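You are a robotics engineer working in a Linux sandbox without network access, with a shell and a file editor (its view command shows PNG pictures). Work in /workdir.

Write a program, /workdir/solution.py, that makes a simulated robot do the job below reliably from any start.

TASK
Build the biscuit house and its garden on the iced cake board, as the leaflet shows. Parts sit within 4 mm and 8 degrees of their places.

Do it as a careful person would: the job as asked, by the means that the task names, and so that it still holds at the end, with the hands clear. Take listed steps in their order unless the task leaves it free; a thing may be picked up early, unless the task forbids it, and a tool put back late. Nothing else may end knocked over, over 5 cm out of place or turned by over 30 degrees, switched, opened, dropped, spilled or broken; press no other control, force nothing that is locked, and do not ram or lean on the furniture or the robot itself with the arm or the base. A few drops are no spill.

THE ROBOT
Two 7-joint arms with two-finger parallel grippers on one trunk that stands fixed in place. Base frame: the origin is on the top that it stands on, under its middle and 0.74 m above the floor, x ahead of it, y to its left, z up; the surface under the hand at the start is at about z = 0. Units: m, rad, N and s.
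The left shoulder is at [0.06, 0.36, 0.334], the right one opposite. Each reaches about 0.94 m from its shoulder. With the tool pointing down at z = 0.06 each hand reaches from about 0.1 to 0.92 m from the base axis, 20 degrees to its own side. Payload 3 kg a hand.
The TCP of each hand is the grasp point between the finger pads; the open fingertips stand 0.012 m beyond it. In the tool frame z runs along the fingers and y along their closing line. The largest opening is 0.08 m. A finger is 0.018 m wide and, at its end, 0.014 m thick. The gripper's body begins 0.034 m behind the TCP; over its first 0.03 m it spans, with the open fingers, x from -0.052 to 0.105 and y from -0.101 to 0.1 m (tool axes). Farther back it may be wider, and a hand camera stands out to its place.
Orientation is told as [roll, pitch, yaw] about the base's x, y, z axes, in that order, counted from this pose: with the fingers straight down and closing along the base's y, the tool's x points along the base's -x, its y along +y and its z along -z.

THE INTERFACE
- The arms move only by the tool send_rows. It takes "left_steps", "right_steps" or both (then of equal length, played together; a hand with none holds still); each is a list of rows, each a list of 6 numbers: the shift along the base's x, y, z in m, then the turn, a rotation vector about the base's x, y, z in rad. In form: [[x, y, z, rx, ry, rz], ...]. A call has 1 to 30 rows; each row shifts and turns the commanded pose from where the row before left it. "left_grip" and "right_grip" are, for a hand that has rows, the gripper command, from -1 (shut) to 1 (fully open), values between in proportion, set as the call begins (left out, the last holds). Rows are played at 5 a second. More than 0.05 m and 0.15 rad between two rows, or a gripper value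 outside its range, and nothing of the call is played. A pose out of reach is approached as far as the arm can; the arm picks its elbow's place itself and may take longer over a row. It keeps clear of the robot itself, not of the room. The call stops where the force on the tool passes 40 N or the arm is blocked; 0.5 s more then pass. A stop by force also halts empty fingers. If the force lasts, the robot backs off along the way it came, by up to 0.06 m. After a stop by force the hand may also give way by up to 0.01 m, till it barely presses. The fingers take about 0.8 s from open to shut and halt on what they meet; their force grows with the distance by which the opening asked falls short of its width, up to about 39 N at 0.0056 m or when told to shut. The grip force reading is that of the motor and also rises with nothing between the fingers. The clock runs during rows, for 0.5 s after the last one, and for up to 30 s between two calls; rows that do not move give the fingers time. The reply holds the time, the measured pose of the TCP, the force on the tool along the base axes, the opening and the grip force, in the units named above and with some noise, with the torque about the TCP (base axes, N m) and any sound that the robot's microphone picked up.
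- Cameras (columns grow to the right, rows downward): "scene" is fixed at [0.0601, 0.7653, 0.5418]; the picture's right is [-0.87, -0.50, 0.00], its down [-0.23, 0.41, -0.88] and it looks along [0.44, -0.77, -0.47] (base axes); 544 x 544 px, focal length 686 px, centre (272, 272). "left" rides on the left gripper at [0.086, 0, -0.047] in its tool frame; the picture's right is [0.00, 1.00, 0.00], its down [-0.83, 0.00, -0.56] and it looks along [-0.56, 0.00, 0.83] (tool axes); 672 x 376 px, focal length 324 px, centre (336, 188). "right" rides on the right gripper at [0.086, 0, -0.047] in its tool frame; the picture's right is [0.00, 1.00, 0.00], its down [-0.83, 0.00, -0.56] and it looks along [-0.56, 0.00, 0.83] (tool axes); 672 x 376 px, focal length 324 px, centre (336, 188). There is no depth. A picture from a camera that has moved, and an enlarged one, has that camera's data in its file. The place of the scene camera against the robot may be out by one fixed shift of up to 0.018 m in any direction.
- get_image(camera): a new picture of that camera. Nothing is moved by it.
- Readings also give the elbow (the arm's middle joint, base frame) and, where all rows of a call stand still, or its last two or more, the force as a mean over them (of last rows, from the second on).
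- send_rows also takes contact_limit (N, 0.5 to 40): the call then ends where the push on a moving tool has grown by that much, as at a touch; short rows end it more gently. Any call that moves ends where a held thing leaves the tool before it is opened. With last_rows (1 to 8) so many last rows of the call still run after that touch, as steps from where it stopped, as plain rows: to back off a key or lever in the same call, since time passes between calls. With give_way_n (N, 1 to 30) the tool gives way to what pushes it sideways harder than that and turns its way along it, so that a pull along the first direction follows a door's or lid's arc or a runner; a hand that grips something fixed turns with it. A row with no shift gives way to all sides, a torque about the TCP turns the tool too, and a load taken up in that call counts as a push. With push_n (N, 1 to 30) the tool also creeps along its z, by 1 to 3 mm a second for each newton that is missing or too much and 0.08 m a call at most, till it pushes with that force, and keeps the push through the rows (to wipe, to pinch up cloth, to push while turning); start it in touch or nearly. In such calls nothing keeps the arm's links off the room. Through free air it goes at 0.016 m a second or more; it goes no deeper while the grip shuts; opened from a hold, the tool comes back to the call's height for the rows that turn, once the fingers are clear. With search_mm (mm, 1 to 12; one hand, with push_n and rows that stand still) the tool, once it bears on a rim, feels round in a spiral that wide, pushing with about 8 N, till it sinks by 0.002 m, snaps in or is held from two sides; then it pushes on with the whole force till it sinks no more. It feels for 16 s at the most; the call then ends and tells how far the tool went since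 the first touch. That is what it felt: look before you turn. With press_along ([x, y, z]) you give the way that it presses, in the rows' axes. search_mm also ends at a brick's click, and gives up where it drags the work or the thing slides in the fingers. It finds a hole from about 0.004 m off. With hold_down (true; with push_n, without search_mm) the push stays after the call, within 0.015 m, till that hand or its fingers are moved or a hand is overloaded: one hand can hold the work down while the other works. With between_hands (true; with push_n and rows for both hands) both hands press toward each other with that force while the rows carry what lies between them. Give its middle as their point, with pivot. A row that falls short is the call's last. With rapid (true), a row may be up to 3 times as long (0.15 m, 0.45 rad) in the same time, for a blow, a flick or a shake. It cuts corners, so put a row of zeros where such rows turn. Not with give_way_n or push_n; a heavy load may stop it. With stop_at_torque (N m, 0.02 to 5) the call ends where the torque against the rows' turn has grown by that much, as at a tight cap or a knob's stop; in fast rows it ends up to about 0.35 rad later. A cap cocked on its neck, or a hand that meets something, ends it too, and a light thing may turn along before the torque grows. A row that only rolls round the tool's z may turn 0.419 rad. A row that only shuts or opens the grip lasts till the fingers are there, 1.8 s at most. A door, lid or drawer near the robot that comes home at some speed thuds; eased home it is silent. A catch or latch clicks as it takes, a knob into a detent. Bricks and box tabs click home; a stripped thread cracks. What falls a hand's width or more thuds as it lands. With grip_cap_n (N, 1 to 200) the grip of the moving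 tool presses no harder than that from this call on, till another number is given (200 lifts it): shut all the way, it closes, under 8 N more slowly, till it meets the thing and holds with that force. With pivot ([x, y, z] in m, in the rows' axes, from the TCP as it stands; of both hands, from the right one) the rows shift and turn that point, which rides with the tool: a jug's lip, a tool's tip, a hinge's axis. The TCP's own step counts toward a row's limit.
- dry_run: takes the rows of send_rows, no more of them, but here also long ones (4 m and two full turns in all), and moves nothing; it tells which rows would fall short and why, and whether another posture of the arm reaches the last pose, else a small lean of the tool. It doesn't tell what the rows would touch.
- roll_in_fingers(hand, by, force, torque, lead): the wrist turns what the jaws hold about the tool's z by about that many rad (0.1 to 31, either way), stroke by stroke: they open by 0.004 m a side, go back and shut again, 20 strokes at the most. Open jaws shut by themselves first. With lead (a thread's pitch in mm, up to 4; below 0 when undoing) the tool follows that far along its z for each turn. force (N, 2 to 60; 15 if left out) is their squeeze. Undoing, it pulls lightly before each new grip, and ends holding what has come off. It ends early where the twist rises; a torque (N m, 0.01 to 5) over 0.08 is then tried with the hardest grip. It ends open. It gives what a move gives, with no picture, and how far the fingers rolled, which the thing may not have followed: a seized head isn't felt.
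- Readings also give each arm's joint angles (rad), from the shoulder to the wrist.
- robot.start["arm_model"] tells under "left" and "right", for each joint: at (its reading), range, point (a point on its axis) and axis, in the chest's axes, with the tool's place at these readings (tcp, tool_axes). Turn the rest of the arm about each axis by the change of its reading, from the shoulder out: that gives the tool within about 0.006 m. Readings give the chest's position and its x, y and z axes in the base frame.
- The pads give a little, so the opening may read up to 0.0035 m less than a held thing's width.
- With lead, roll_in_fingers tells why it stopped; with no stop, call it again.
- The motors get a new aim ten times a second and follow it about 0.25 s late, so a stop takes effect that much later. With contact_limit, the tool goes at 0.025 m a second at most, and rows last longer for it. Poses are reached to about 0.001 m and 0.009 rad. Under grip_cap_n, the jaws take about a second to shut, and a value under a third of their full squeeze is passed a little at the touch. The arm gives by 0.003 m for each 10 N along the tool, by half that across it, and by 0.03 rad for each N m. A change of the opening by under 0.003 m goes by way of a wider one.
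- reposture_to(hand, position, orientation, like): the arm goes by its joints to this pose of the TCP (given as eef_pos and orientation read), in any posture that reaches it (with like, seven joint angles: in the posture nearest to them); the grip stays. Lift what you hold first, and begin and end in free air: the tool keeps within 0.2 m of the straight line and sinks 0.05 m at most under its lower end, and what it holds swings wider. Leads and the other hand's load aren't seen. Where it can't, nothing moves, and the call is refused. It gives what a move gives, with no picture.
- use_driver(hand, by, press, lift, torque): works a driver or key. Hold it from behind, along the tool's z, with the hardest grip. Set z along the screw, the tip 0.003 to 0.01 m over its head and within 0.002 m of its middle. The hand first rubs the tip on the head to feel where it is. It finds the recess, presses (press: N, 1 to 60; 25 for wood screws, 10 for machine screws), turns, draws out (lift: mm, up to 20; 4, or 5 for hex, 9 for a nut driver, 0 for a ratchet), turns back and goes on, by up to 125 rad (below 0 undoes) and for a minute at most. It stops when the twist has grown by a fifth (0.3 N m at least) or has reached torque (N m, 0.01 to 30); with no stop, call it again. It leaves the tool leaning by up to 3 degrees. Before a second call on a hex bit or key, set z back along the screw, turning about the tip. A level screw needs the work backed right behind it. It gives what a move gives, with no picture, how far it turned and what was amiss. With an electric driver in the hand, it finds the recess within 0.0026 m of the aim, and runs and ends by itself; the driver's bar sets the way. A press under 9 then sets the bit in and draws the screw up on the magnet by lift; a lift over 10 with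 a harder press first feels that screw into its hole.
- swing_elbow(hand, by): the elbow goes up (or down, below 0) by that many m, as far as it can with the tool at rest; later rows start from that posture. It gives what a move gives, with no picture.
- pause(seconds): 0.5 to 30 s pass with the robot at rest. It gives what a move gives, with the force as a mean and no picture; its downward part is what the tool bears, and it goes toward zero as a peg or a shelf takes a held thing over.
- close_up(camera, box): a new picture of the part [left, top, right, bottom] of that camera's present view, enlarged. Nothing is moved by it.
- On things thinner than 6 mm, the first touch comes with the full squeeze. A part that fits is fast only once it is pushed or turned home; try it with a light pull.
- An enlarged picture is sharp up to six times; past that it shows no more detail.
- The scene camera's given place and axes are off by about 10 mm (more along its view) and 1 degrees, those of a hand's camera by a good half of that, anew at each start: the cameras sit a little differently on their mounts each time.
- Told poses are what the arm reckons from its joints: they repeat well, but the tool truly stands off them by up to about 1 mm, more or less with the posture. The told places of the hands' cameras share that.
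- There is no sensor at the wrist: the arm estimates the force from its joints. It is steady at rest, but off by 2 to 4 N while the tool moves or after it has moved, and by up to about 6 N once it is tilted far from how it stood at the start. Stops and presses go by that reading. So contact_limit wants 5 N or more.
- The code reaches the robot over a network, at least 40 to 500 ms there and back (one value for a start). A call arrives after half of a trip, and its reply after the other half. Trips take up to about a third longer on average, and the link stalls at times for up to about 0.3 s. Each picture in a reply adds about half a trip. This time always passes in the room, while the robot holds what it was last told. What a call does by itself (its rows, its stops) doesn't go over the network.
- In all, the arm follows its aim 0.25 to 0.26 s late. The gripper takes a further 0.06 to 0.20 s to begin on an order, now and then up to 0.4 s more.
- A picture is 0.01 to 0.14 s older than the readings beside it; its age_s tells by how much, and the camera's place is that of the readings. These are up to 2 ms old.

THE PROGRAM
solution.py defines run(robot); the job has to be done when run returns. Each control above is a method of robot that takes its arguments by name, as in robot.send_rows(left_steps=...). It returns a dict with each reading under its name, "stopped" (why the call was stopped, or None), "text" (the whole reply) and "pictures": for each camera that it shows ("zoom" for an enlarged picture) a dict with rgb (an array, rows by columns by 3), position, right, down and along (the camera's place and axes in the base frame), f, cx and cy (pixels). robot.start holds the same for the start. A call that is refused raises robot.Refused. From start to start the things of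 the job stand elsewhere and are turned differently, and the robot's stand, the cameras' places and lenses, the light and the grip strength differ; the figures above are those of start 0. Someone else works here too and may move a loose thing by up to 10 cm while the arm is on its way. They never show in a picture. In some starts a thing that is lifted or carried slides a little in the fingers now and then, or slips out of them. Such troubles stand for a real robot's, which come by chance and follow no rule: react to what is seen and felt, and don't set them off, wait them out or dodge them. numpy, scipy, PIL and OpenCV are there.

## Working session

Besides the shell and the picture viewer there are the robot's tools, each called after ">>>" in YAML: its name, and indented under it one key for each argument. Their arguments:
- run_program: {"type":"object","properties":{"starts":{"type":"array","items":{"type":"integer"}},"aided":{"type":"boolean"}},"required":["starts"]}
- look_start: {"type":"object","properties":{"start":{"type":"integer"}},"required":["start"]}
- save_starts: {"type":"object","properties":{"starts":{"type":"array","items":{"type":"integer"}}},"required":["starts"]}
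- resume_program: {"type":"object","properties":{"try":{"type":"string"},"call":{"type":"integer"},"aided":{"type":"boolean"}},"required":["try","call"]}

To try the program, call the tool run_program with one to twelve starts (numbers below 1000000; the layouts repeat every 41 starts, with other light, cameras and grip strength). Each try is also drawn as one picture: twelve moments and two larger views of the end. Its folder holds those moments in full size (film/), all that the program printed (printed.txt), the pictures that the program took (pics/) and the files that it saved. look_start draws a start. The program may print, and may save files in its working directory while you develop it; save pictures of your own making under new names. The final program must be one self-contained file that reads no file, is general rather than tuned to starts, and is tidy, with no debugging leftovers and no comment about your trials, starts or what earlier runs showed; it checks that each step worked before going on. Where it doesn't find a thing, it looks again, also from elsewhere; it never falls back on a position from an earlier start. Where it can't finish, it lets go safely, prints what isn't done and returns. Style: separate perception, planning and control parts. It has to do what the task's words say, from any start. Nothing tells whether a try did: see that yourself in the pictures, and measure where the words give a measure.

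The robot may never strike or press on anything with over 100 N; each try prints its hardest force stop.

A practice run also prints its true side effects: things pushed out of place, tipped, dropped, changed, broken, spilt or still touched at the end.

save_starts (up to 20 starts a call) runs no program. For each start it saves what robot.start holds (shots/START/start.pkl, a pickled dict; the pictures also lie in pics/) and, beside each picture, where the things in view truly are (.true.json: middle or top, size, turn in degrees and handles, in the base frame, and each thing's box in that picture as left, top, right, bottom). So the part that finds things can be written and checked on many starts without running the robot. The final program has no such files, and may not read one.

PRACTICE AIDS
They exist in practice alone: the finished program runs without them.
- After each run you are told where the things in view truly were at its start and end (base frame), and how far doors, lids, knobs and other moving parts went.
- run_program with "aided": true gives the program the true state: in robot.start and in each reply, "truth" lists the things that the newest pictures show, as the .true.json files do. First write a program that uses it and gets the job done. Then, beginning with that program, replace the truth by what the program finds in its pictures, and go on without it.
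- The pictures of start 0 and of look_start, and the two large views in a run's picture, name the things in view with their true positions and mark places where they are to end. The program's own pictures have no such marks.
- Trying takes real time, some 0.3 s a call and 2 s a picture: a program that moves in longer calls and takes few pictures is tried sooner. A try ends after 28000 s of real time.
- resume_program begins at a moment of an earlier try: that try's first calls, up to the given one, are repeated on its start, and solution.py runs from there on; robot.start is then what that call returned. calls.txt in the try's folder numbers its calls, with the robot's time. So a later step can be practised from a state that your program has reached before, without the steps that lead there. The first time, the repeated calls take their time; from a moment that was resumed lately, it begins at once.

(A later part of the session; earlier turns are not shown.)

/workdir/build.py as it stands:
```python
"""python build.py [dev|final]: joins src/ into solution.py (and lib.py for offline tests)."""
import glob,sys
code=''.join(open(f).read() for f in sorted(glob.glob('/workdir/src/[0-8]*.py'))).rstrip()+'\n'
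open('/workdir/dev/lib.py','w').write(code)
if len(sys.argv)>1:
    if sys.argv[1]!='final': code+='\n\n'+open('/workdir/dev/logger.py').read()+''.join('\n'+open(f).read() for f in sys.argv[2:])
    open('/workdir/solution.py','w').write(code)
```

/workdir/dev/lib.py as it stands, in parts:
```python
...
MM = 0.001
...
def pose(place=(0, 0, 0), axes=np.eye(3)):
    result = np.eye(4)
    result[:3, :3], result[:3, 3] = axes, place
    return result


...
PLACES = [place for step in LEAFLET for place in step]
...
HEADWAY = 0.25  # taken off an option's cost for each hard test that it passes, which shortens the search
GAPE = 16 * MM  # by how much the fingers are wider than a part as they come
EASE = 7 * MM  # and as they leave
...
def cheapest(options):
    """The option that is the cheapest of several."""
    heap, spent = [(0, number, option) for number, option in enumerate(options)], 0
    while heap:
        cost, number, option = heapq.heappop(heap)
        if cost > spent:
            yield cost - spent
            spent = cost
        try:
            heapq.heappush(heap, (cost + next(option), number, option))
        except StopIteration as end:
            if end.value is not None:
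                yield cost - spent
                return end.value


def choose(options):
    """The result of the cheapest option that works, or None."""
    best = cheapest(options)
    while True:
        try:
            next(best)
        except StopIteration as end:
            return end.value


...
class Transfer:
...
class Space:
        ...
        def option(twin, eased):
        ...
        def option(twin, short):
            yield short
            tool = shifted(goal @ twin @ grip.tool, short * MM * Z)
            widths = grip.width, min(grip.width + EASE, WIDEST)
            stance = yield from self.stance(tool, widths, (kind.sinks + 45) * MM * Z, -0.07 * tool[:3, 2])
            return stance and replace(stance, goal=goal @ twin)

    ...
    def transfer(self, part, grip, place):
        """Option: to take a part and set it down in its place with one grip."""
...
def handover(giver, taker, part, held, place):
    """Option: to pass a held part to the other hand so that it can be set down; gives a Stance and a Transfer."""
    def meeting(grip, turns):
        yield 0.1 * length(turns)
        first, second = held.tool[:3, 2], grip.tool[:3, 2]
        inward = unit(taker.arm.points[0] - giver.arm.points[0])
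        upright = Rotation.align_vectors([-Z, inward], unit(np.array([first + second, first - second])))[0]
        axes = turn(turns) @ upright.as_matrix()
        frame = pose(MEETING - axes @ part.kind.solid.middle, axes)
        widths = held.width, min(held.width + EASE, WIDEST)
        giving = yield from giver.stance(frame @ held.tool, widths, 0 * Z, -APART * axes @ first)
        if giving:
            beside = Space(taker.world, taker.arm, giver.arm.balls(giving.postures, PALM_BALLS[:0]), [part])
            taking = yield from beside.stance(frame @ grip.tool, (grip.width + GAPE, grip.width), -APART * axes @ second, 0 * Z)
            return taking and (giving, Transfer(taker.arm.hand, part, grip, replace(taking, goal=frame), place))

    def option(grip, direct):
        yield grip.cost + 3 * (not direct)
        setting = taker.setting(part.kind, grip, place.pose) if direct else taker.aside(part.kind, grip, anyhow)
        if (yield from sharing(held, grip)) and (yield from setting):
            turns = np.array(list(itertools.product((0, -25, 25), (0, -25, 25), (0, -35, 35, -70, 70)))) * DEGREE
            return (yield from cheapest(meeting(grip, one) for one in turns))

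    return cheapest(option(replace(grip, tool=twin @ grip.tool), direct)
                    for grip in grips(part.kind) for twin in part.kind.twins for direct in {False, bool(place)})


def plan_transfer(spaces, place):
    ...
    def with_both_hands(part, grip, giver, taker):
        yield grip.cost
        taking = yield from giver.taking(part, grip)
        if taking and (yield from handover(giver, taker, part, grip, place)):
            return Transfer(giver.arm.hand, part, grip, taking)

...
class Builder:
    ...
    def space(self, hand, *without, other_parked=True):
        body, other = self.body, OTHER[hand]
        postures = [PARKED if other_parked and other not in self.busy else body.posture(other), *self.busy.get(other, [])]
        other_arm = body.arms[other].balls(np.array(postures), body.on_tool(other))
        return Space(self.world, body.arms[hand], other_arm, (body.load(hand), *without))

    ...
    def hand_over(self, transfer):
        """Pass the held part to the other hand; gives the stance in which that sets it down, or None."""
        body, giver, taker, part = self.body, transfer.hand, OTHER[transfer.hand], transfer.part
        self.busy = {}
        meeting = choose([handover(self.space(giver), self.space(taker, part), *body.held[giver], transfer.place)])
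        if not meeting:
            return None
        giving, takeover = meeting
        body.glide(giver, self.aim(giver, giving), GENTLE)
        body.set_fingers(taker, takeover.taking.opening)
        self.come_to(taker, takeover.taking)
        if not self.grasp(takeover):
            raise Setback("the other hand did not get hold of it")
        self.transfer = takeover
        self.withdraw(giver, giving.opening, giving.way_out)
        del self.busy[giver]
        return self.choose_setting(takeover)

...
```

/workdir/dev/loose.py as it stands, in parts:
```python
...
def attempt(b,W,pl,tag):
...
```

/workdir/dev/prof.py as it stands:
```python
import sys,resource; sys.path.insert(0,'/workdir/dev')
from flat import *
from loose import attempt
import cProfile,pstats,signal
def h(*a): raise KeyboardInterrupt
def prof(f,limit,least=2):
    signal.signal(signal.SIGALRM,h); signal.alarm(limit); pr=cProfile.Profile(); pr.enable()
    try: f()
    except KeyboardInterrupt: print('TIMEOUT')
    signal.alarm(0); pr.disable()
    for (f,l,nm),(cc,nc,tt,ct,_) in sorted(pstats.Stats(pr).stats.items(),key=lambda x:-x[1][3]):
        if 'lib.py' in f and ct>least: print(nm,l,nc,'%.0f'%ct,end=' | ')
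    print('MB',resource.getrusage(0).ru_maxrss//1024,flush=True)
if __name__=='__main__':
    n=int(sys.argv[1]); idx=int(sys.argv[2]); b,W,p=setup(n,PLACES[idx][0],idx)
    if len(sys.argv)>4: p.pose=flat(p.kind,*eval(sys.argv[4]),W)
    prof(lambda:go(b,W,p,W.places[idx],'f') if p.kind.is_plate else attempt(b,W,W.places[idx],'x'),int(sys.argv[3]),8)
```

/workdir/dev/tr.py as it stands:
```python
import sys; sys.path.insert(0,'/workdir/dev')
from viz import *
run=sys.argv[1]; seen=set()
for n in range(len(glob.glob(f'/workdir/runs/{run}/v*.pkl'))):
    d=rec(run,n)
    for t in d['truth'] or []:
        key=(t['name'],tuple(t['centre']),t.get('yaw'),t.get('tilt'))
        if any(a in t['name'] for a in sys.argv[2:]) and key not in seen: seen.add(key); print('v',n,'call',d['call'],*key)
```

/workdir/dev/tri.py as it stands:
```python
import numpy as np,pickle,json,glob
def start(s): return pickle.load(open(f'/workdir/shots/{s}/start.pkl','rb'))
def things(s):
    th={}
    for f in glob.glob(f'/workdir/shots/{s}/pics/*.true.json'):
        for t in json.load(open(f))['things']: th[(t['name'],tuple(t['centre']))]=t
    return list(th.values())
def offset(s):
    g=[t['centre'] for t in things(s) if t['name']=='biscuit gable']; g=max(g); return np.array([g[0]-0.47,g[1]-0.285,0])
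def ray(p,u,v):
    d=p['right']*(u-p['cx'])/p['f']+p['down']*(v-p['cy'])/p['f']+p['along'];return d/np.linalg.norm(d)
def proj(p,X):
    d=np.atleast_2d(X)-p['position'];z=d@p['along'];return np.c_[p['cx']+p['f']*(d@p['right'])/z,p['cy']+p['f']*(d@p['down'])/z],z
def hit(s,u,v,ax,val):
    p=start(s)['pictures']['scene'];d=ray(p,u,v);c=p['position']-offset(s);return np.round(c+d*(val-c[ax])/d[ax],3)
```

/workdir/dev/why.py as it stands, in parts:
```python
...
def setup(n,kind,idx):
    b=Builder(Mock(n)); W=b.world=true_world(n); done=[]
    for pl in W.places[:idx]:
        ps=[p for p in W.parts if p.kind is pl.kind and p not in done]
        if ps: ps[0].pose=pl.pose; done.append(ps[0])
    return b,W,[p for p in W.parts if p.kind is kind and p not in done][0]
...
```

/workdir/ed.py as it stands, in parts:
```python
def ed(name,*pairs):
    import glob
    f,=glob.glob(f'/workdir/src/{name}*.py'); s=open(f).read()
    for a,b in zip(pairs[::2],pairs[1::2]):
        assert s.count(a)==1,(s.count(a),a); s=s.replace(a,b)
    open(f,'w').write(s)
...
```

```bash
cd /workdir && cat runs/019_start1/printed.txt runs/021_start4/printed.txt; python dev/tr.py 021_start4 gumdrop | cut -c1-120; python dev/tr.py 019_start1 gumdrop| cut -c1-120; cat dev/loose.py; python - <<'E'
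import sys; sys.path.insert(0,'/workdir/dev')
import tri
for n in range(41):
    print(n,[(t['name'][:3],round(t['centre'][0],2),round(t['centre'][1],2),round(t['tilt'])) for t in tri.things(n) if 'gum' in t['name'] or 'chim' in t['name']])
E
```

```text
At the orange gumdrop: the fingers did not get round it.
At the orange gumdrop: it slipped out of the fingers.
The house and its garden are built.
calls 702 views 182 clock 1528.5 cpu 158
At the purple gumdrop: the purple gumdrop is not where it was.
The house and its garden are built.
calls 587 views 158 clock 1346.6 cpu 145
v 0 call 2 yellow gumdrop (0.204, -0.196, 0.01) 94.0 0
v 0 call 2 purple gumdrop (0.355, -0.423, 0.01) 68.0 0
v 112 call 440 purple gumdrop (0.274, -0.441, 0.01) 65.0 0
v 140 call 532 yellow gumdrop (0.32, -0.043, 0.085) -161.0 0
v 142 call 540 yellow gumdrop (0.319, -0.044, 0.033) -161.0 0
v 147 call 560 purple gumdrop (0.27, -0.082, 0.083) 5.0 0
v 149 call 568 purple gumdrop (0.27, -0.083, 0.033) 5.0 0
v 0 call 2 yellow gumdrop (0.181, -0.377, 0.01) 38.0 0
v 0 call 2 purple gumdrop (0.168, -0.126, 0.01) 170.0 0
v 108 call 443 purple gumdrop (0.27, -0.084, 0.083) 23.0 0
v 110 call 451 purple gumdrop (0.271, -0.083, 0.033) 23.0 0
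v 115 call 471 yellow gumdrop (0.271, -0.196, 0.07) 48.0 0
v 117 call 479 yellow gumdrop (0.275, -0.195, 0.02) 48.0 0
v 123 call 503 yellow gumdrop (0.275, -0.193, 0.02) 48.0 0
v 123 call 503 purple gumdrop (0.271, -0.081, 0.033) 23.0 0
v 130 call 527 yellow gumdrop (0.32, -0.045, 0.083) 55.0 0
v 132 call 536 yellow gumdrop (0.32, -0.043, 0.034) 56.0 13
v 138 call 563 yellow gumdrop (0.32, -0.043, 0.034) 57.0 12
v 143 call 584 yellow gumdrop (0.319, -0.046, 0.086) -33.0 7
v 145 call 593 yellow gumdrop (0.32, -0.044, 0.033) -34.0 0
"""plan only the loose parts of some layouts"""
import sys; sys.path.insert(0,'/workdir/dev')
from plans import *
from why import setup
def attempt(b,W,pl,tag):
    b.confirm=lambda *a:None; log=[]; t=time.time()
    for k in range(4):
        plan=b.plan(pl)
        if not plan: log.append('NOPLAN'); break
        q=plan.part; sp=b.space(plan.hand)
        if not sp.route(PARKED,plan.taking.postures[0],b.body.on_tool(plan.hand)): log.append('NOROUTE')
        g=replace(plan.grip,tool=inverse(plan.taking.goal)@plan.taking.tool); b.body.held[plan.hand]=q,g
        try: st=b.choose_setting(plan)
        except Setback as x: log.append(str(x)); break
        b.body.held.clear(); q.pose=st.goal; done=q.is_at(pl.pose,WELL)
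        log.append('%s %s %s room %s%s'%(plan.hand[0],e(plan.taking.tool),(g.tool[:3,3]*1e3).round(),np.round(np.array(sp.floor_room(plan.taking.tool,plan.taking.opening))*1e3),'' if done else ' ASIDE%s %s;'%('!'*bool(plan.place),q.kind.name[:3])))
        if done: break
        q.pose=settle(q.kind,st.goal,W)
    print(tag,'%.0fs'%(time.time()-t),*log,flush=True)
if __name__=='__main__':
  lim=float(sys.argv[1])
  for n in map(int,sys.argv[2:]):
    W=true_world(n)
    for p in W.parts:
        r=length(p.middle[:2]-(.06,-.36))
        if not p.kind.is_plate and (r<lim if lim>0 else r>=-lim):
            idx=[q.kind for q in W.places].index(p.kind); b,W1,p1=setup(n,p.kind,idx); attempt(b,W1,W1.places[idx],'%d %s r=%.0f'%(n,p.kind.name[:7],r*1e3))
0 [('pur', 0.51, -0.39, 0), ('ora', 0.5, -0.43, 0)]
1 [('bis', 0.28, -0.44, 0), ('yel', 0.18, -0.38, 0), ('pur', 0.17, -0.13, 0)]
2 [('bis', 0.33, -0.37, 0), ('yel', 0.47, -0.43, 0), ('pur', 0.54, -0.22, 0)]
3 [('yel', 0.52, -0.18, 0), ('pur', 0.52, -0.33, 0), ('ora', 0.54, -0.26, 0)]
4 [('bis', 0.26, -0.39, 0), ('yel', 0.2, -0.2, 0), ('pur', 0.35, -0.42, 0)]
5 [('bis', 0.09, -0.24, 0), ('yel', 0.48, -0.35, 0), ('pur', 0.49, -0.28, 0)]
6 [('bis', 0.53, -0.24, 0), ('ora', 0.38, -0.48, 0)]
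7 [('bis', 0.19, -0.27, 0), ('yel', 0.55, -0.24, 96), ('pur', 0.17, -0.14, 0)]
8 [('bis', 0.53, -0.32, 0), ('yel', 0.23, -0.23, 0), ('pur', 0.2, -0.28, 0)]
9 [('bis', 0.25, -0.38, 0), ('yel', 0.52, -0.46, 0), ('pur', 0.24, -0.54, 0)]
10 [('bis', 0.47, -0.45, 0), ('yel', 0.52, -0.38, 0), ('pur', 0.16, 0.07, 0)]
11 [('bis', 0.5, -0.64, 0), ('yel', 0.55, -0.57, 0), ('ora', 0.19, -0.34, 122)]
12 [('bis', 0.53, -0.13, 0), ('yel', 0.35, -0.42, 0), ('pur', 0.2, -0.15, 0)]
13 [('bis', 0.17, -0.24, 0), ('pur', 0.17, -0.13, 0)]
14 [('bis', 0.2, -0.41, 0), ('yel', 0.19, -0.25, 0), ('pur', 0.34, -0.46, 96)]
15 [('bis', 0.47, -0.4, 0), ('yel', 0.18, -0.3, 0), ('pur', 0.19, 0.03, 0)]
16 [('bis', 0.51, -0.4, 17), ('yel', 0.52, -0.34, 0), ('pur', 0.52, -0.21, 0)]
17 [('bis', 0.32, -0.58, 0), ('pur', 0.2, -0.5, 0), ('ora', 0.35, -0.64, 0)]
18 [('bis', 0.56, -0.2, 0), ('pur', 0.57, -0.31, 0)]
19 [('bis', 0.15, -0.27, 0), ('pur', 0.2, -0.51, 0), ('ora', 0.29, -0.4, 0)]
20 [('bis', 0.53, -0.16, 0), ('yel', 0.29, -0.29, 0), ('pur', 0.18, -0.28, 0)]
21 [('bis', 0.18, -0.26, 0), ('yel', 0.52, -0.59, 0), ('pur', 0.16, -0.53, 96)]
22 [('bis', 0.21, -0.36, 17), ('yel', 0.17, -0.29, 0), ('pur', 0.55, -0.17, 0)]
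23 [('bis', 0.14, -0.23, 0), ('yel', 0.2, -0.13, 0), ('pur', 0.15, 0.03, 0)]
24 [('bis', 0.52, -0.34, 0)]
25 [('bis', 0.26, -0.41, 17), ('yel', 0.17, -0.12, 0), ('pur', 0.54, -0.38, 0)]
26 [('bis', 0.15, -0.16, 0), ('yel', 0.47, -0.41, 0), ('pur', 0.18, -0.24, 0)]
27 [('bis', 0.24, -0.45, 0), ('yel', 0.51, -0.25, 0), ('pur', 0.18, -0.1, 0)]
28 [('bis', 0.54, -0.52, 0), ('yel', 0.38, -0.66, 96), ('pur', 0.26, -0.62, 0), ('ora', 0.14, -0.53, 0)]
29 [('bis', 0.3, -0.44, 0), ('yel', 0.56, -0.34, 0), ('pur', 0.45, -0.42, 0)]
30 [('yel', 0.2, -0.19, 0), ('pur', 0.52, -0.36, 0), ('ora', 0.14, -0.26, 0)]
31 [('bis', 0.54, -0.24, 0), ('yel', 0.33, -0.52, 0)]
32 [('bis', 0.19, -0.41, 0), ('yel', 0.39, -0.38, 0), ('pur', 0.17, 0.07, 0)]
33 [('bis', 0.16, -0.23, 0), ('yel', 0.54, -0.3, 0), ('pur', 0.18, -0.14, 0)]
34 [('bis', 0.25, -0.51, 0)]
35 [('bis', 0.26, -0.39, 0), ('yel', 0.51, -0.37, 0), ('pur', 0.4, -0.46, 96)]
36 [('bis', 0.43, -0.44, 0), ('yel', 0.19, 0.02, 0), ('pur', 0.16, -0.22, 0)]
37 [('bis', 0.16, -0.23, 0), ('yel', 0.32, -0.2, 0), ('pur', 0.18, -0.23, 180)]
38 [('bis', 0.56, -0.31, 0), ('yel', 0.2, -0.09, 0), ('pur', 0.43, -0.46, 96)]
39 [('bis', 0.55, -0.22, 0), ('yel', 0.55, -0.26, 96), ('pur', 0.36, -0.42, 0)]
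40 [('bis', 0.18, -0.29, 0), ('yel', 0.51, -0.25, 0), ('pur', 0.28, -0.45, 0)]
```

```bash
cd /workdir && cat > /tmp/a35.py <<'E'
import sys; sys.path.insert(0,'/workdir/dev')
from loose import *
import lib
for nm in ('plan_transfer','plan_removal'):
    def wrap(f,nm=nm):
        def g(*a):
            t=time.time(); r=f(*a); print('  ',nm,'%.0fs'%(time.time()-t),r and (r.hand,r.part.kind.name),flush=True); return r
        return g
    setattr(lib,nm,wrap(getattr(lib,nm)))
n,idx=map(int,sys.argv[1:3])
b,W,p=setup(n,PLACES[idx][0],idx); print(fmt(p.pose),p.pose[:3,2].round(2))
attempt(b,W,W.places[idx],'x')
E
(timeout 560 python /tmp/a35.py 35 15 > /tmp/o35 2>&1 &) ; timeout 560 python /tmp/a35.py 11 14; sleep 100; cat /tmp/o35; cat src/20_robot.py
```

```text
[ 194.5 -342.7   13.9] [ 122.    0. -146.] [-0.47  0.7  -0.53]
   plan_transfer 7s None
   plan_transfer 8s None
   plan_removal 11s ('left', 'orange gumdrop')
   plan_transfer 13s None
   plan_transfer 14s None
   plan_removal 66s ('right', 'orange gumdrop')
   plan_transfer 2s ('left', 'orange gumdrop')
x 121s l [   0.  -21. -173.] [-5.  6.  2.] room [4. 4.] ASIDE ora; r [  0. -10.  64.] [ 2. 10. 14.] room [  4. 155.] ASIDE ora; l [ -0. -15. -59.] [-0.  3. 19.] room [  5. 261.]
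[ 393.5 -447.2    9.5] [96.  0. 22.] [ 0.37 -0.92 -0.1 ]
   plan_transfer 18s None
   plan_transfer 17s None
   plan_removal 121s ('right', 'purple gumdrop')
   plan_transfer 16s ('right', 'purple gumdrop')
   plan_transfer 13s None
   plan_transfer 13s None
# ======================================================================================
# Known sizes: the robot
# ======================================================================================

TOOL_DOWN = np.diag([-1.0, 1.0, -1.0])
CAMERA = pose((0.086, 0, -0.047), turn(-34.2 * DEGREE * Y) @ turn(np.pi / 2 * Z))
PAD = 3 * MM * Z  # the middle of the pads, from the TCP
WIDEST = 0.08
EASY_POSTURE = np.array([0.3, 0, 0, 2.2, 0, 1.1, -0.4])
TRUNK = Boxes([((-250, 70), (-68, 68), (-100, 105)), ((-250, 0), (-45, 45), (0, 600)), ((-250, 0), (-80, 80), (600, 1500))])
PARKED = np.array([0.1, -1.05, 0, 2.45, 0, 1.55, 0.1])
DRUM = (0.104, 0.165)  # radius and height of the room that the robot keeps round the foot of each arm

# The hand behind its fingers: body, flange and wrist; plug; camera stalk; camera.
PALM = [((-21, 21), (-105, 105), (-110, -32)), ((-35, 35), (-35, 35), (-110, -87)), ((-48, 48), (-92, 92), (-155, -105)),
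        ((-52.5, -20), (-17, 17), (-82, -43)),
        ((20, 55), (-9, 9), (-102, -77)), ((55, 85), (-9, 9), (-93, -67)),
        ((74, 97), (-16, 16), (-85, -49)), ((97, 103), (-16, 16), (-78, -52)), ((103, 110), (-16, 16), (-74, -61))]
PALM_BALLS = np.array([(0, y, z, 28) for y in (-84, -56, -28, 0, 28, 56, 84) for z in (-54, -88)]
                      + [(0, y, -130, 48) for y in (-45, 0, 45)]
                      + [(-38, 0, -62, 26), (93, 0, -67, 24), (60, 0, -83, 16), (35, 0, -92, 16)]) * MM


def pointing(yaw, pitch):
    """The tool's axes, from degrees."""
    return turn(Z * yaw * DEGREE) @ turn(Y * pitch * DEGREE) @ TOOL_DOWN


def fingers(opening):
    """The limits of the boxes that make up both fingers; the first four are the pads."""
    steps = [(9, (0, 14.5), (-6, 10)), (7, (0, 14.5), (10, 12)), (9.3, (6, 17.5), (-10, -6)),
             (9.8, (6, 21), (-15, -10)), (10.5, (6, 26.5), (-35, -15))]
    return [((-x, x), side * (np.array(ys) + opening / 2 / MM), zs) for x, ys, zs in steps for side in (-1, 1)]


@lru_cache(maxsize=None)
def hand_skin(opening):
    """Points all over the hand, and by how much its bulk is overstated at each."""
    rounded, sharp = Boxes(PALM[:3]).skin(30 * MM), Boxes(PALM[3:] + fingers(opening)).skin(30 * MM)
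    return np.vstack([rounded, sharp]), np.repeat([5 * MM, 0], [len(rounded), len(sharp)])


def finger_balls(opening):
    return np.array([(0, side * (opening / 2 / MM + y), z, 15) for side in (-1, 1) for y, z in ((7, 2), (16, -20))]) * MM


class Arm:
    """The kinematics and the rough bulk of one arm. Postures are rows of seven joint angles."""

    def __init__(self, start, hand):
        model = start["arm_model"][hand]
        chest = pose(start["chest position"], turn(turn_vector(np.transpose(start["chest axes"]))))
        self.hand, self.zero, self.range = hand, np.array(model["at"]), np.array(model["range"]).T
        self.points = apply(chest, np.array(model["point"]))
        self.axes = unit(np.array(model["axis"])) @ chest[:3, :3].T
        self.tool_at_zero = chest @ pose(model["tcp"], turn(turn_vector(np.transpose(model["tool_axes"]))))
        self.cross = np.array([np.cross(np.eye(3), axis) for axis in self.axes])
        self.links, self.bulk = self._bulk()
        self.offsets = np.zeros(7)  # by how much the joints truly stand off their readings
        self.refused = []  # postures that the robot would not go to

    def _bulk(self):
        """Balls that fill the links, and for each the last joint that moves it."""
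        shoulder, _, upper, elbow, wrist = self.points[:5]
        forearm = self.axes[4] * np.sign(self.axes[4] @ (wrist - elbow))
        bulge = self.axes[5] * (-1 if self.hand == "left" else 1)
        rows = [(0, shoulder - drop * Z, r) for drop, r in ((0.17, 0.064), (0.13, 0.066), (0.09, 0.075))]
        rows += [(0, shoulder + side * 0.065 * self.axes[1], 0.075) for side in (-1, 0, 1)]
        rows += [(1, shoulder + share * (upper - shoulder), 0.07) for share in (0.3, 0.5, 0.7, 0.9)]
        rows += [(2, elbow + side * 0.055 * self.axes[3], 0.066) for side in (-1, 1)]
        rows += [(4, wrist - back * forearm + out * bulge, r) for back, out, r in (
            (0.31, 0, 0.066), (0.24, 0, 0.064), (0.18, 0.04, 0.055), (0.12, 0.07, 0.05), (0.06, 0.08, 0.05),
            (0, 0.07, 0.062), (0, 0, 0.058))]
        rows += [(5, apply(self.tool_at_zero, -back * Z), 0.056) for back in (0.245, 0.19)]
        return np.array([row[0] for row in rows]), np.array([(*row[1], row[2]) for row in rows])

    def stand_distance(self, points):
        """How far points are from the trunk and from the foot of either arm."""
        out = length(np.abs(points[..., :2] - self.points[0, :2] * (1, 0)) - np.abs(self.points[0, :2] * (0, 1)))
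        beyond = np.stack([out, points[..., 2]], -1) - DRUM
        return np.minimum(length(np.maximum(beyond, 0)) + np.minimum(beyond.max(-1), 0), TRUNK.distance(points))

    def motions(self, postures):
        """For each posture and joint, how the link behind that joint has moved from the model's posture."""
        change = (np.atleast_2d(postures) - self.zero)[..., None, None]
        result = np.zeros(change.shape[:2] + (4, 4))
        result[..., :3, :3] = np.eye(3) + np.sin(change) * self.cross + (1 - np.cos(change)) * (self.cross @ self.cross)
        result[..., :3, 3] = self.points - (result[..., :3, :3] @ self.points[..., None])[..., 0]
        result[..., 3, 3] = 1
        for joint in range(1, 7):
            result[:, joint] = result[:, joint - 1] @ result[:, joint]
        return result

    def tool(self, posture):
        return self.motions(posture)[0, 6] @ self.tool_at_zero

    def error(self, posture):
        """The motion from where the arm reckons its tool to where it truly is."""
        return self.tool(posture + self.offsets) @ inverse(self.tool(posture))

    def joints(self, moved):
        """The joints' axes, and a point on each, after the motions."""
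        turned = moved[..., :3, :3]
        return (turned @ self.axes[..., None])[..., 0], (turned @ self.points[..., None])[..., 0] + moved[..., :3, 3]

    def balls(self, postures, on_tool):
        """The balls of the links, and then those that ride on the tool, in each posture."""
        bulk = np.vstack([self.bulk, balls(apply(self.tool_at_zero, on_tool[:, :3]), on_tool[:, 3])])
        moved = self.motions(postures)[:, np.r_[self.links, np.full(len(on_tool), 6)]]
        result = (moved @ balls(bulk[:, :3], 1)[..., None])[..., 0]
        result[..., 3] = bulk[:, 3]
        return result

    def approach(self, postures, target, rounds=8, ease=0.0, margin=0.05):
        """Bend each posture as little as can be till its tool is at target; also tells which got there."""
        for count in range(rounds + 1):
            moved = self.motions(postures)
            tools = moved[:, 6] @ self.tool_at_zero
            miss = np.c_[target[:3, 3] - tools[:, :3, 3],
                         0.3 * turn_vector(target[:3, :3] @ tools[:, :3, :3].transpose(0, 2, 1))]
            if count == rounds:
                return postures, length(miss) < MM
            axes, points = self.joints(moved)
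            rates = np.concatenate([np.cross(axes, tools[:, None, :3, 3] - points), 0.3 * axes], 2)
            pull = -ease * self._strain(postures)[1] * (count < rounds - 4)
            miss -= (pull[:, None] @ rates)[:, 0]
            damped = rates.transpose(0, 2, 1) @ rates + 1e-4 * np.eye(6)
            step = pull + (rates @ np.linalg.solve(damped, miss[..., None]))[..., 0]
            step /= np.maximum(1, np.abs(step).max(1, keepdims=True) / (0.5 if ease else 0.15))
            postures = np.clip(postures + step, self.range[0] + margin, self.range[1] - margin)

    def _strain(self, postures):
        """How awkward each posture is, and the gradient of that."""
        weights = np.array([0.1, 0.1, 0.3, 0.1, 0.2, 0.1, 0.03])
        over = postures - np.clip(postures, self.range[0] + 0.35, self.range[1] - 0.35)
        off = postures - EASY_POSTURE
        return (weights * off ** 2 + 4 * over ** 2).sum(-1), 2 * weights * off + 8 * over

    def strain(self, postures):
        return self._strain(postures)[0] + sum(2 * np.exp(-2 * length(postures - one) ** 2) for one in self.refused)

    def postures(self, target):
        """Postures that put the tool at target, the easiest first."""
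        seeds = EASY_POSTURE + RANDOM.normal(size=(24, 7)) * [0.8, 0.5, 0.8, 0.3, 0.9, 0.6, 1.6]
        found, good = self.approach(np.clip(seeds, *self.range), target, 26, ease=0.2, margin=0.08)
        return found[good][np.argsort(self.strain(found[good]))]

    def variants(self, posture, target):
        """Postures round a given one that keep the tool at target."""
        found, good = self.approach(posture + RANDOM.normal(size=(20, 7)) * 0.4, target, 14, margin=0.08)
        return found[good]
```

```bash
cd /workdir && sleep 120; cat /tmp/o35
```

```text
[ 393.5 -447.2    9.5] [96.  0. 22.] [ 0.37 -0.92 -0.1 ]
   plan_transfer 18s None
   plan_transfer 17s None
   plan_removal 121s ('right', 'purple gumdrop')
   plan_transfer 16s ('right', 'purple gumdrop')
   plan_transfer 13s None
   plan_transfer 13s None
   plan_removal 88s ('right', 'purple gumdrop')
   plan_transfer 2s ('right', 'purple gumdrop')
x 290s r [  0.  45. -15.] [ 6.  7. 13.] room [  2. 217.] ASIDE pur; r [ -8.  -0. -77.] [8. 5. 5.] room [2. 7.] ASIDE! pur; r [  0.  37. 128.] [ 8.  5. 12.] room [ 4. 41.] ASIDE pur; r [ -0.   0. -15.] [-0.  0. 19.] room [ 7. 19.]
```

```bash
cd /workdir && head -40 src/00_head.py; cat ed.py; cat dev/flat.py; cat dev/drop.py
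```

```text
"""Builds the biscuit house and its garden on the iced cake board, in the leaflet's order.

The file has five parts: shapes, known sizes (the kit, the room and the robot), perception (where
things are), planning (how to take, carry and set them down) and control (moving and checking).
Poses are 4 x 4 matrices; lengths are in metres unless a name or a comment says mm.
"""
import heapq
import itertools
from collections import Counter
from dataclasses import dataclass, field, replace
from functools import cached_property, lru_cache, partial

import cv2
import numpy as np
from scipy.linalg import block_diag
from scipy.ndimage import gaussian_filter1d, grey_closing, maximum_filter1d, minimum_filter1d
from scipy.optimize import least_squares
from scipy.spatial import cKDTree
from scipy.spatial.transform import Rotation

MM = 0.001
DEGREE = np.pi / 180
HANDS = ("left", "right")
OTHER = {"left": "right", "right": "left"}
X, Y, Z = np.eye(3)
RANDOM = np.random.default_rng(0)


class Setback(Exception):
    """A step did not work; the caller looks again and tries anew. lost is a part that went missing in it."""

    def __init__(self, why, lost=None):
        super().__init__(why)
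        self.lost = lost


# ======================================================================================
# Shapes
# ======================================================================================

def ed(name,*pairs):
    import glob
    f,=glob.glob(f'/workdir/src/{name}*.py'); s=open(f).read()
    for a,b in zip(pairs[::2],pairs[1::2]):
        assert s.count(a)==1,(s.count(a),a); s=s.replace(a,b)
    open(f,'w').write(s)
def cut(name,a,b,new):
    """replace from marker a up to (not including) marker b"""
    import glob
    f,=glob.glob(f'/workdir/src/{name}*.py'); s=open(f).read()
    assert s.count(a)==1,(s.count(a),a); i=s.index(a); j=s.index(b,i+1) if b else len(s)
    open(f,'w').write(s[:i]+new+s[j:])
"""plan the recovery of plates that lie flat"""
import sys; sys.path.insert(0,'/workdir/dev')
from plans import *
from why import setup
def flat(kind,x,y,yaw,W):
    R=resting_axes(kind,[1],[yaw])[0]; T=pose(np.array([x,y,0])-R@kind.solid.middle,R); sk=apply(T,kind.skin); T=shifted(T,-(sk[:,2]-W.floor(sk)).min()*Z)
    sk=apply(T,kind.skin); near=cKDTree(sk[:,:2]).query(W.fixtures[:,:2])[0]<.002
    if near.any(): T=shifted(T,max(0,W.fixtures[near,2].max()-sk[:,2].min())*Z)
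    return T
def go(b,W,p,pl,tag):
    b.confirm=lambda *a:None; t=time.time(); plan=b.plan(pl); msg='%s %s %.0fs'%(tag,fmt(p.pose),time.time()-t)
    if not plan: return print(msg,'NOPLAN',flush=True)
    g=replace(plan.grip,tool=inverse(plan.taking.goal)@plan.taking.tool); t=time.time()
    msg+=' %s %s g%s'%(plan.hand[0],e(plan.taking.tool),(g.tool[:3,3]*1e3).round())
    if plan.part is not p: return print(msg,'moves',plan.part.kind.name,flush=True)
    m=choose([handover(b.space(plan.hand,p),b.space(OTHER[plan.hand],p),p,g,pl)])
    print(msg,'%.0fs'%(time.time()-t),m and '%s %s g%s %s'%(e(m[0].tool),e(m[1].taking.tool),(m[1].grip.tool[:3,3]*1e3).round(),'direct' if choose([b.space(m[1].hand,p).setting(p.kind,m[1].grip,pl.pose)]) else 'slot'),flush=True)
if __name__=='__main__':
    rng=np.random.default_rng(int(sys.argv[1]))
    for idx in eval(sys.argv[2]):
        kind=PLACES[idx][0]; b,W,p=setup(0,kind,idx)
        for _ in range(99):
            p.pose=flat(kind,rng.uniform(.22,.47),rng.uniform(.17,.4)*(1 if kind in (WALL,GABLE,ROOF) else -1),rng.uniform(0,360),W)
            if cKDTree(np.vstack([q.skin for q in W.parts if q is not p])).query(p.skin)[0].min()>.003: break
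        go(b,W,p,W.places[idx],kind.name[:5])
# harness: every plate is dropped once, shortly after its lift
_take0=Builder.take; _dropped=set(); _skip=set(); _dead=[]
def _take1(self,t):
    _take0(self,t); rng=_S.setdefault('rng',np.random.default_rng(int(abs(self.world.board[0,3])*1e7)))
    if t.part.kind.is_plate and t.place and t.place not in _dropped:
        _dropped.add(t.place)
        if rng.random()<_P:
            b=self.body; T=b.tool(t.hand); up=shifted(T,rng.uniform(0,.06)*Z); b.glide(t.hand,up)
            for _ in range(30):
                U=shifted(about(up[:3,3],Z*rng.uniform(-.5,.5))@up,np.r_[rng.uniform(-.06,.04),rng.uniform(-.08,.08),0]); q,ok=b.arms[t.hand].approach(b.posture(t.hand)[None],U,14)
                if ok[0] and self.space(t.hand).gaps(np.linspace(b.posture(t.hand),q[0],8),b.on_tool(t.hand))[1].min()>.004: b.glide(t.hand,U); break
            _log('DROP',t.part.kind.name,_fmt(t.part.pose)); b.set_fingers(t.hand,t.grip.width+.02); b.set_fingers(t.hand,0)
Builder.take=_take1
_plan0=Builder.plan
def _plan1(self,pl):
    r=_plan0(self,pl) if self.tries[pl]<7 else None
    if not r: _skip.add(pl); _log('SKIP',pl.kind.name); print('SKIP')
    return r
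Builder.plan=_plan1
_filled0=Builder.is_filled
def _needs(self,pl):
    return [o for o in self.world.places[:self.world.places.index(pl)] if o.kind is not pl.kind and lies_over(pl,o)] if pl.kind in (ROOF,CHIMNEY,GABLE,TALL_TREE) else []
Builder.is_filled=lambda self,pl: pl in _skip or pl.kind.is_round or any(o in _skip or any(u in _skip for u in _needs(self,o)) for o in _needs(self,pl)) or _filled0(self,pl)
_meth('hand_over',lambda t:t.hand)
_P=0.6
```

```bash
cd /workdir && cat > /tmp/e.py <<'E'
from ed import *
ed('00','import itertools\n','import itertools\nimport time\n')
ed('40','''    """The result of the cheapest option that works, or None."""
    best = cheapest(options)
    while True:
''','''    """The result of the cheapest option that works, or None if none is found in good time."""
    best, deadline = cheapest(options), time.process_time() + PATIENCE
    while time.process_time() < deadline:
''','''        except StopIteration as end:
            return end.value


def anyhow''','''        except StopIteration as end:
            return end.value
    return None


def anyhow''',
'GAPE = 16 * MM','PATIENCE = 400  # s of reckoning for one choice\nGAPE = 16 * MM',
'''            return (yield from cheapest(meeting(grip, one) for one in turns))''','''            return choose(meeting(grip, one) for one in turns)''',
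'''    return cheapest(option(replace(grip, tool=twin @ grip.tool), direct)
                    for grip in''','''    return choose(option(replace(grip, tool=twin @ grip.tool), direct)
                  for grip in''',
'''    """Option: to pass a held part to the other hand so that it can be set down; gives a Stance and a Transfer."""''',
'''    """How to pass a held part to the other hand so that it can be set down: a Stance and a Transfer, or None."""''',
'if taking and (yield from handover(giver, taker, part, grip, place)):','if taking and handover(giver, taker, part, grip, place):')
ed('60','meeting = choose([handover(self.space(giver), self.space(taker, part), *body.held[giver], transfer.place)])','meeting = handover(self.space(giver), self.space(taker, part), *body.held[giver], transfer.place)')
E
python - < /tmp/e.py; sed -i 's/m=choose(\[handover(\(.*\))\])$/m=handover(\1)/' dev/flat.py; python build.py; (timeout 400 python dev/flat.py 1 "[0,2,5,4,8,10,12,13]" > /tmp/f1 2>&1 &); timeout 400 python dev/prof.py 0 13 380 "(.305,-.23,-90)"; sleep 20; cat /tmp/f1
```

```text
f [ 322. -230.   23.] [ 90.   0. -90.] 9s l [ 0. -0. 90.] g[-28.   6.  17.] 4s [  41.   21. -132.] [45.  0. 70.] g[29.  0. 28.] direct
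choose 1133 8 12 | cheapest 1117 12679 12 | plan 2013 1 9 | plan_transfer 1501 1 9 | MB 162
wall [290.7 206.6  36.6] [ 90.    0.  -52.1] 0s r [ 0.  0. 90.] g[ 0.  0. 49.] moves wall
gable [250.5 368.6  23. ] [ 90.    0.  -29.1] 0s l [  0.   0. -90.] g[ 0.  0. 84.] moves gable
roof [247.4 355.1  23. ] [90.   0.  76.2] 0s l [  0.   0. -90.] g[ 0.  0. 61.] moves roof
door [ 447.8 -174.1   25.6] [ 90.    0.  -62.8] 8s r [  -0.  -38. -149.] g[ 0. 14.  7.] 3s [ -72.  -82. -164.] [  40.    7. -146.] g[ 0.  0. 36.] slot
short [ 239.2 -266.1   13. ] [ 90.   0. 114.] 1s r [-0. 15. 90.] g[ 2.  0. 44.] moves short tree half
tall  [ 203.6 -263.4   13. ] [ 90.    0.  151.6] 0s r [ 0.  0. 90.] g[ 0.  0. 63.] moves tall tree half
fence [ 234.9 -328.1   13. ] [ 90.   0. 137.] 0s r [-0. 30. 90.] g[ 4.  0. 29.] moves fence
fence [ 394.2 -335.8   23. ] [ 90.    0.  155.2] 8s l [  0.   0. -25.] g[ 0.  6. 17.] 4s None
```

```bash
cd /workdir && python build.py dev && pgrep -fa "dev/" ; rm -rf runs/018* runs/020_start{4,6,8,10,12,15,17}; df -h /workdir | tail -1
```

```text
444 bash /dev/fd/3
11274 bash /dev/fd/3
11275 bash /dev/fd/3
/dev/vda        252G  4.2G   78G   6% /
```

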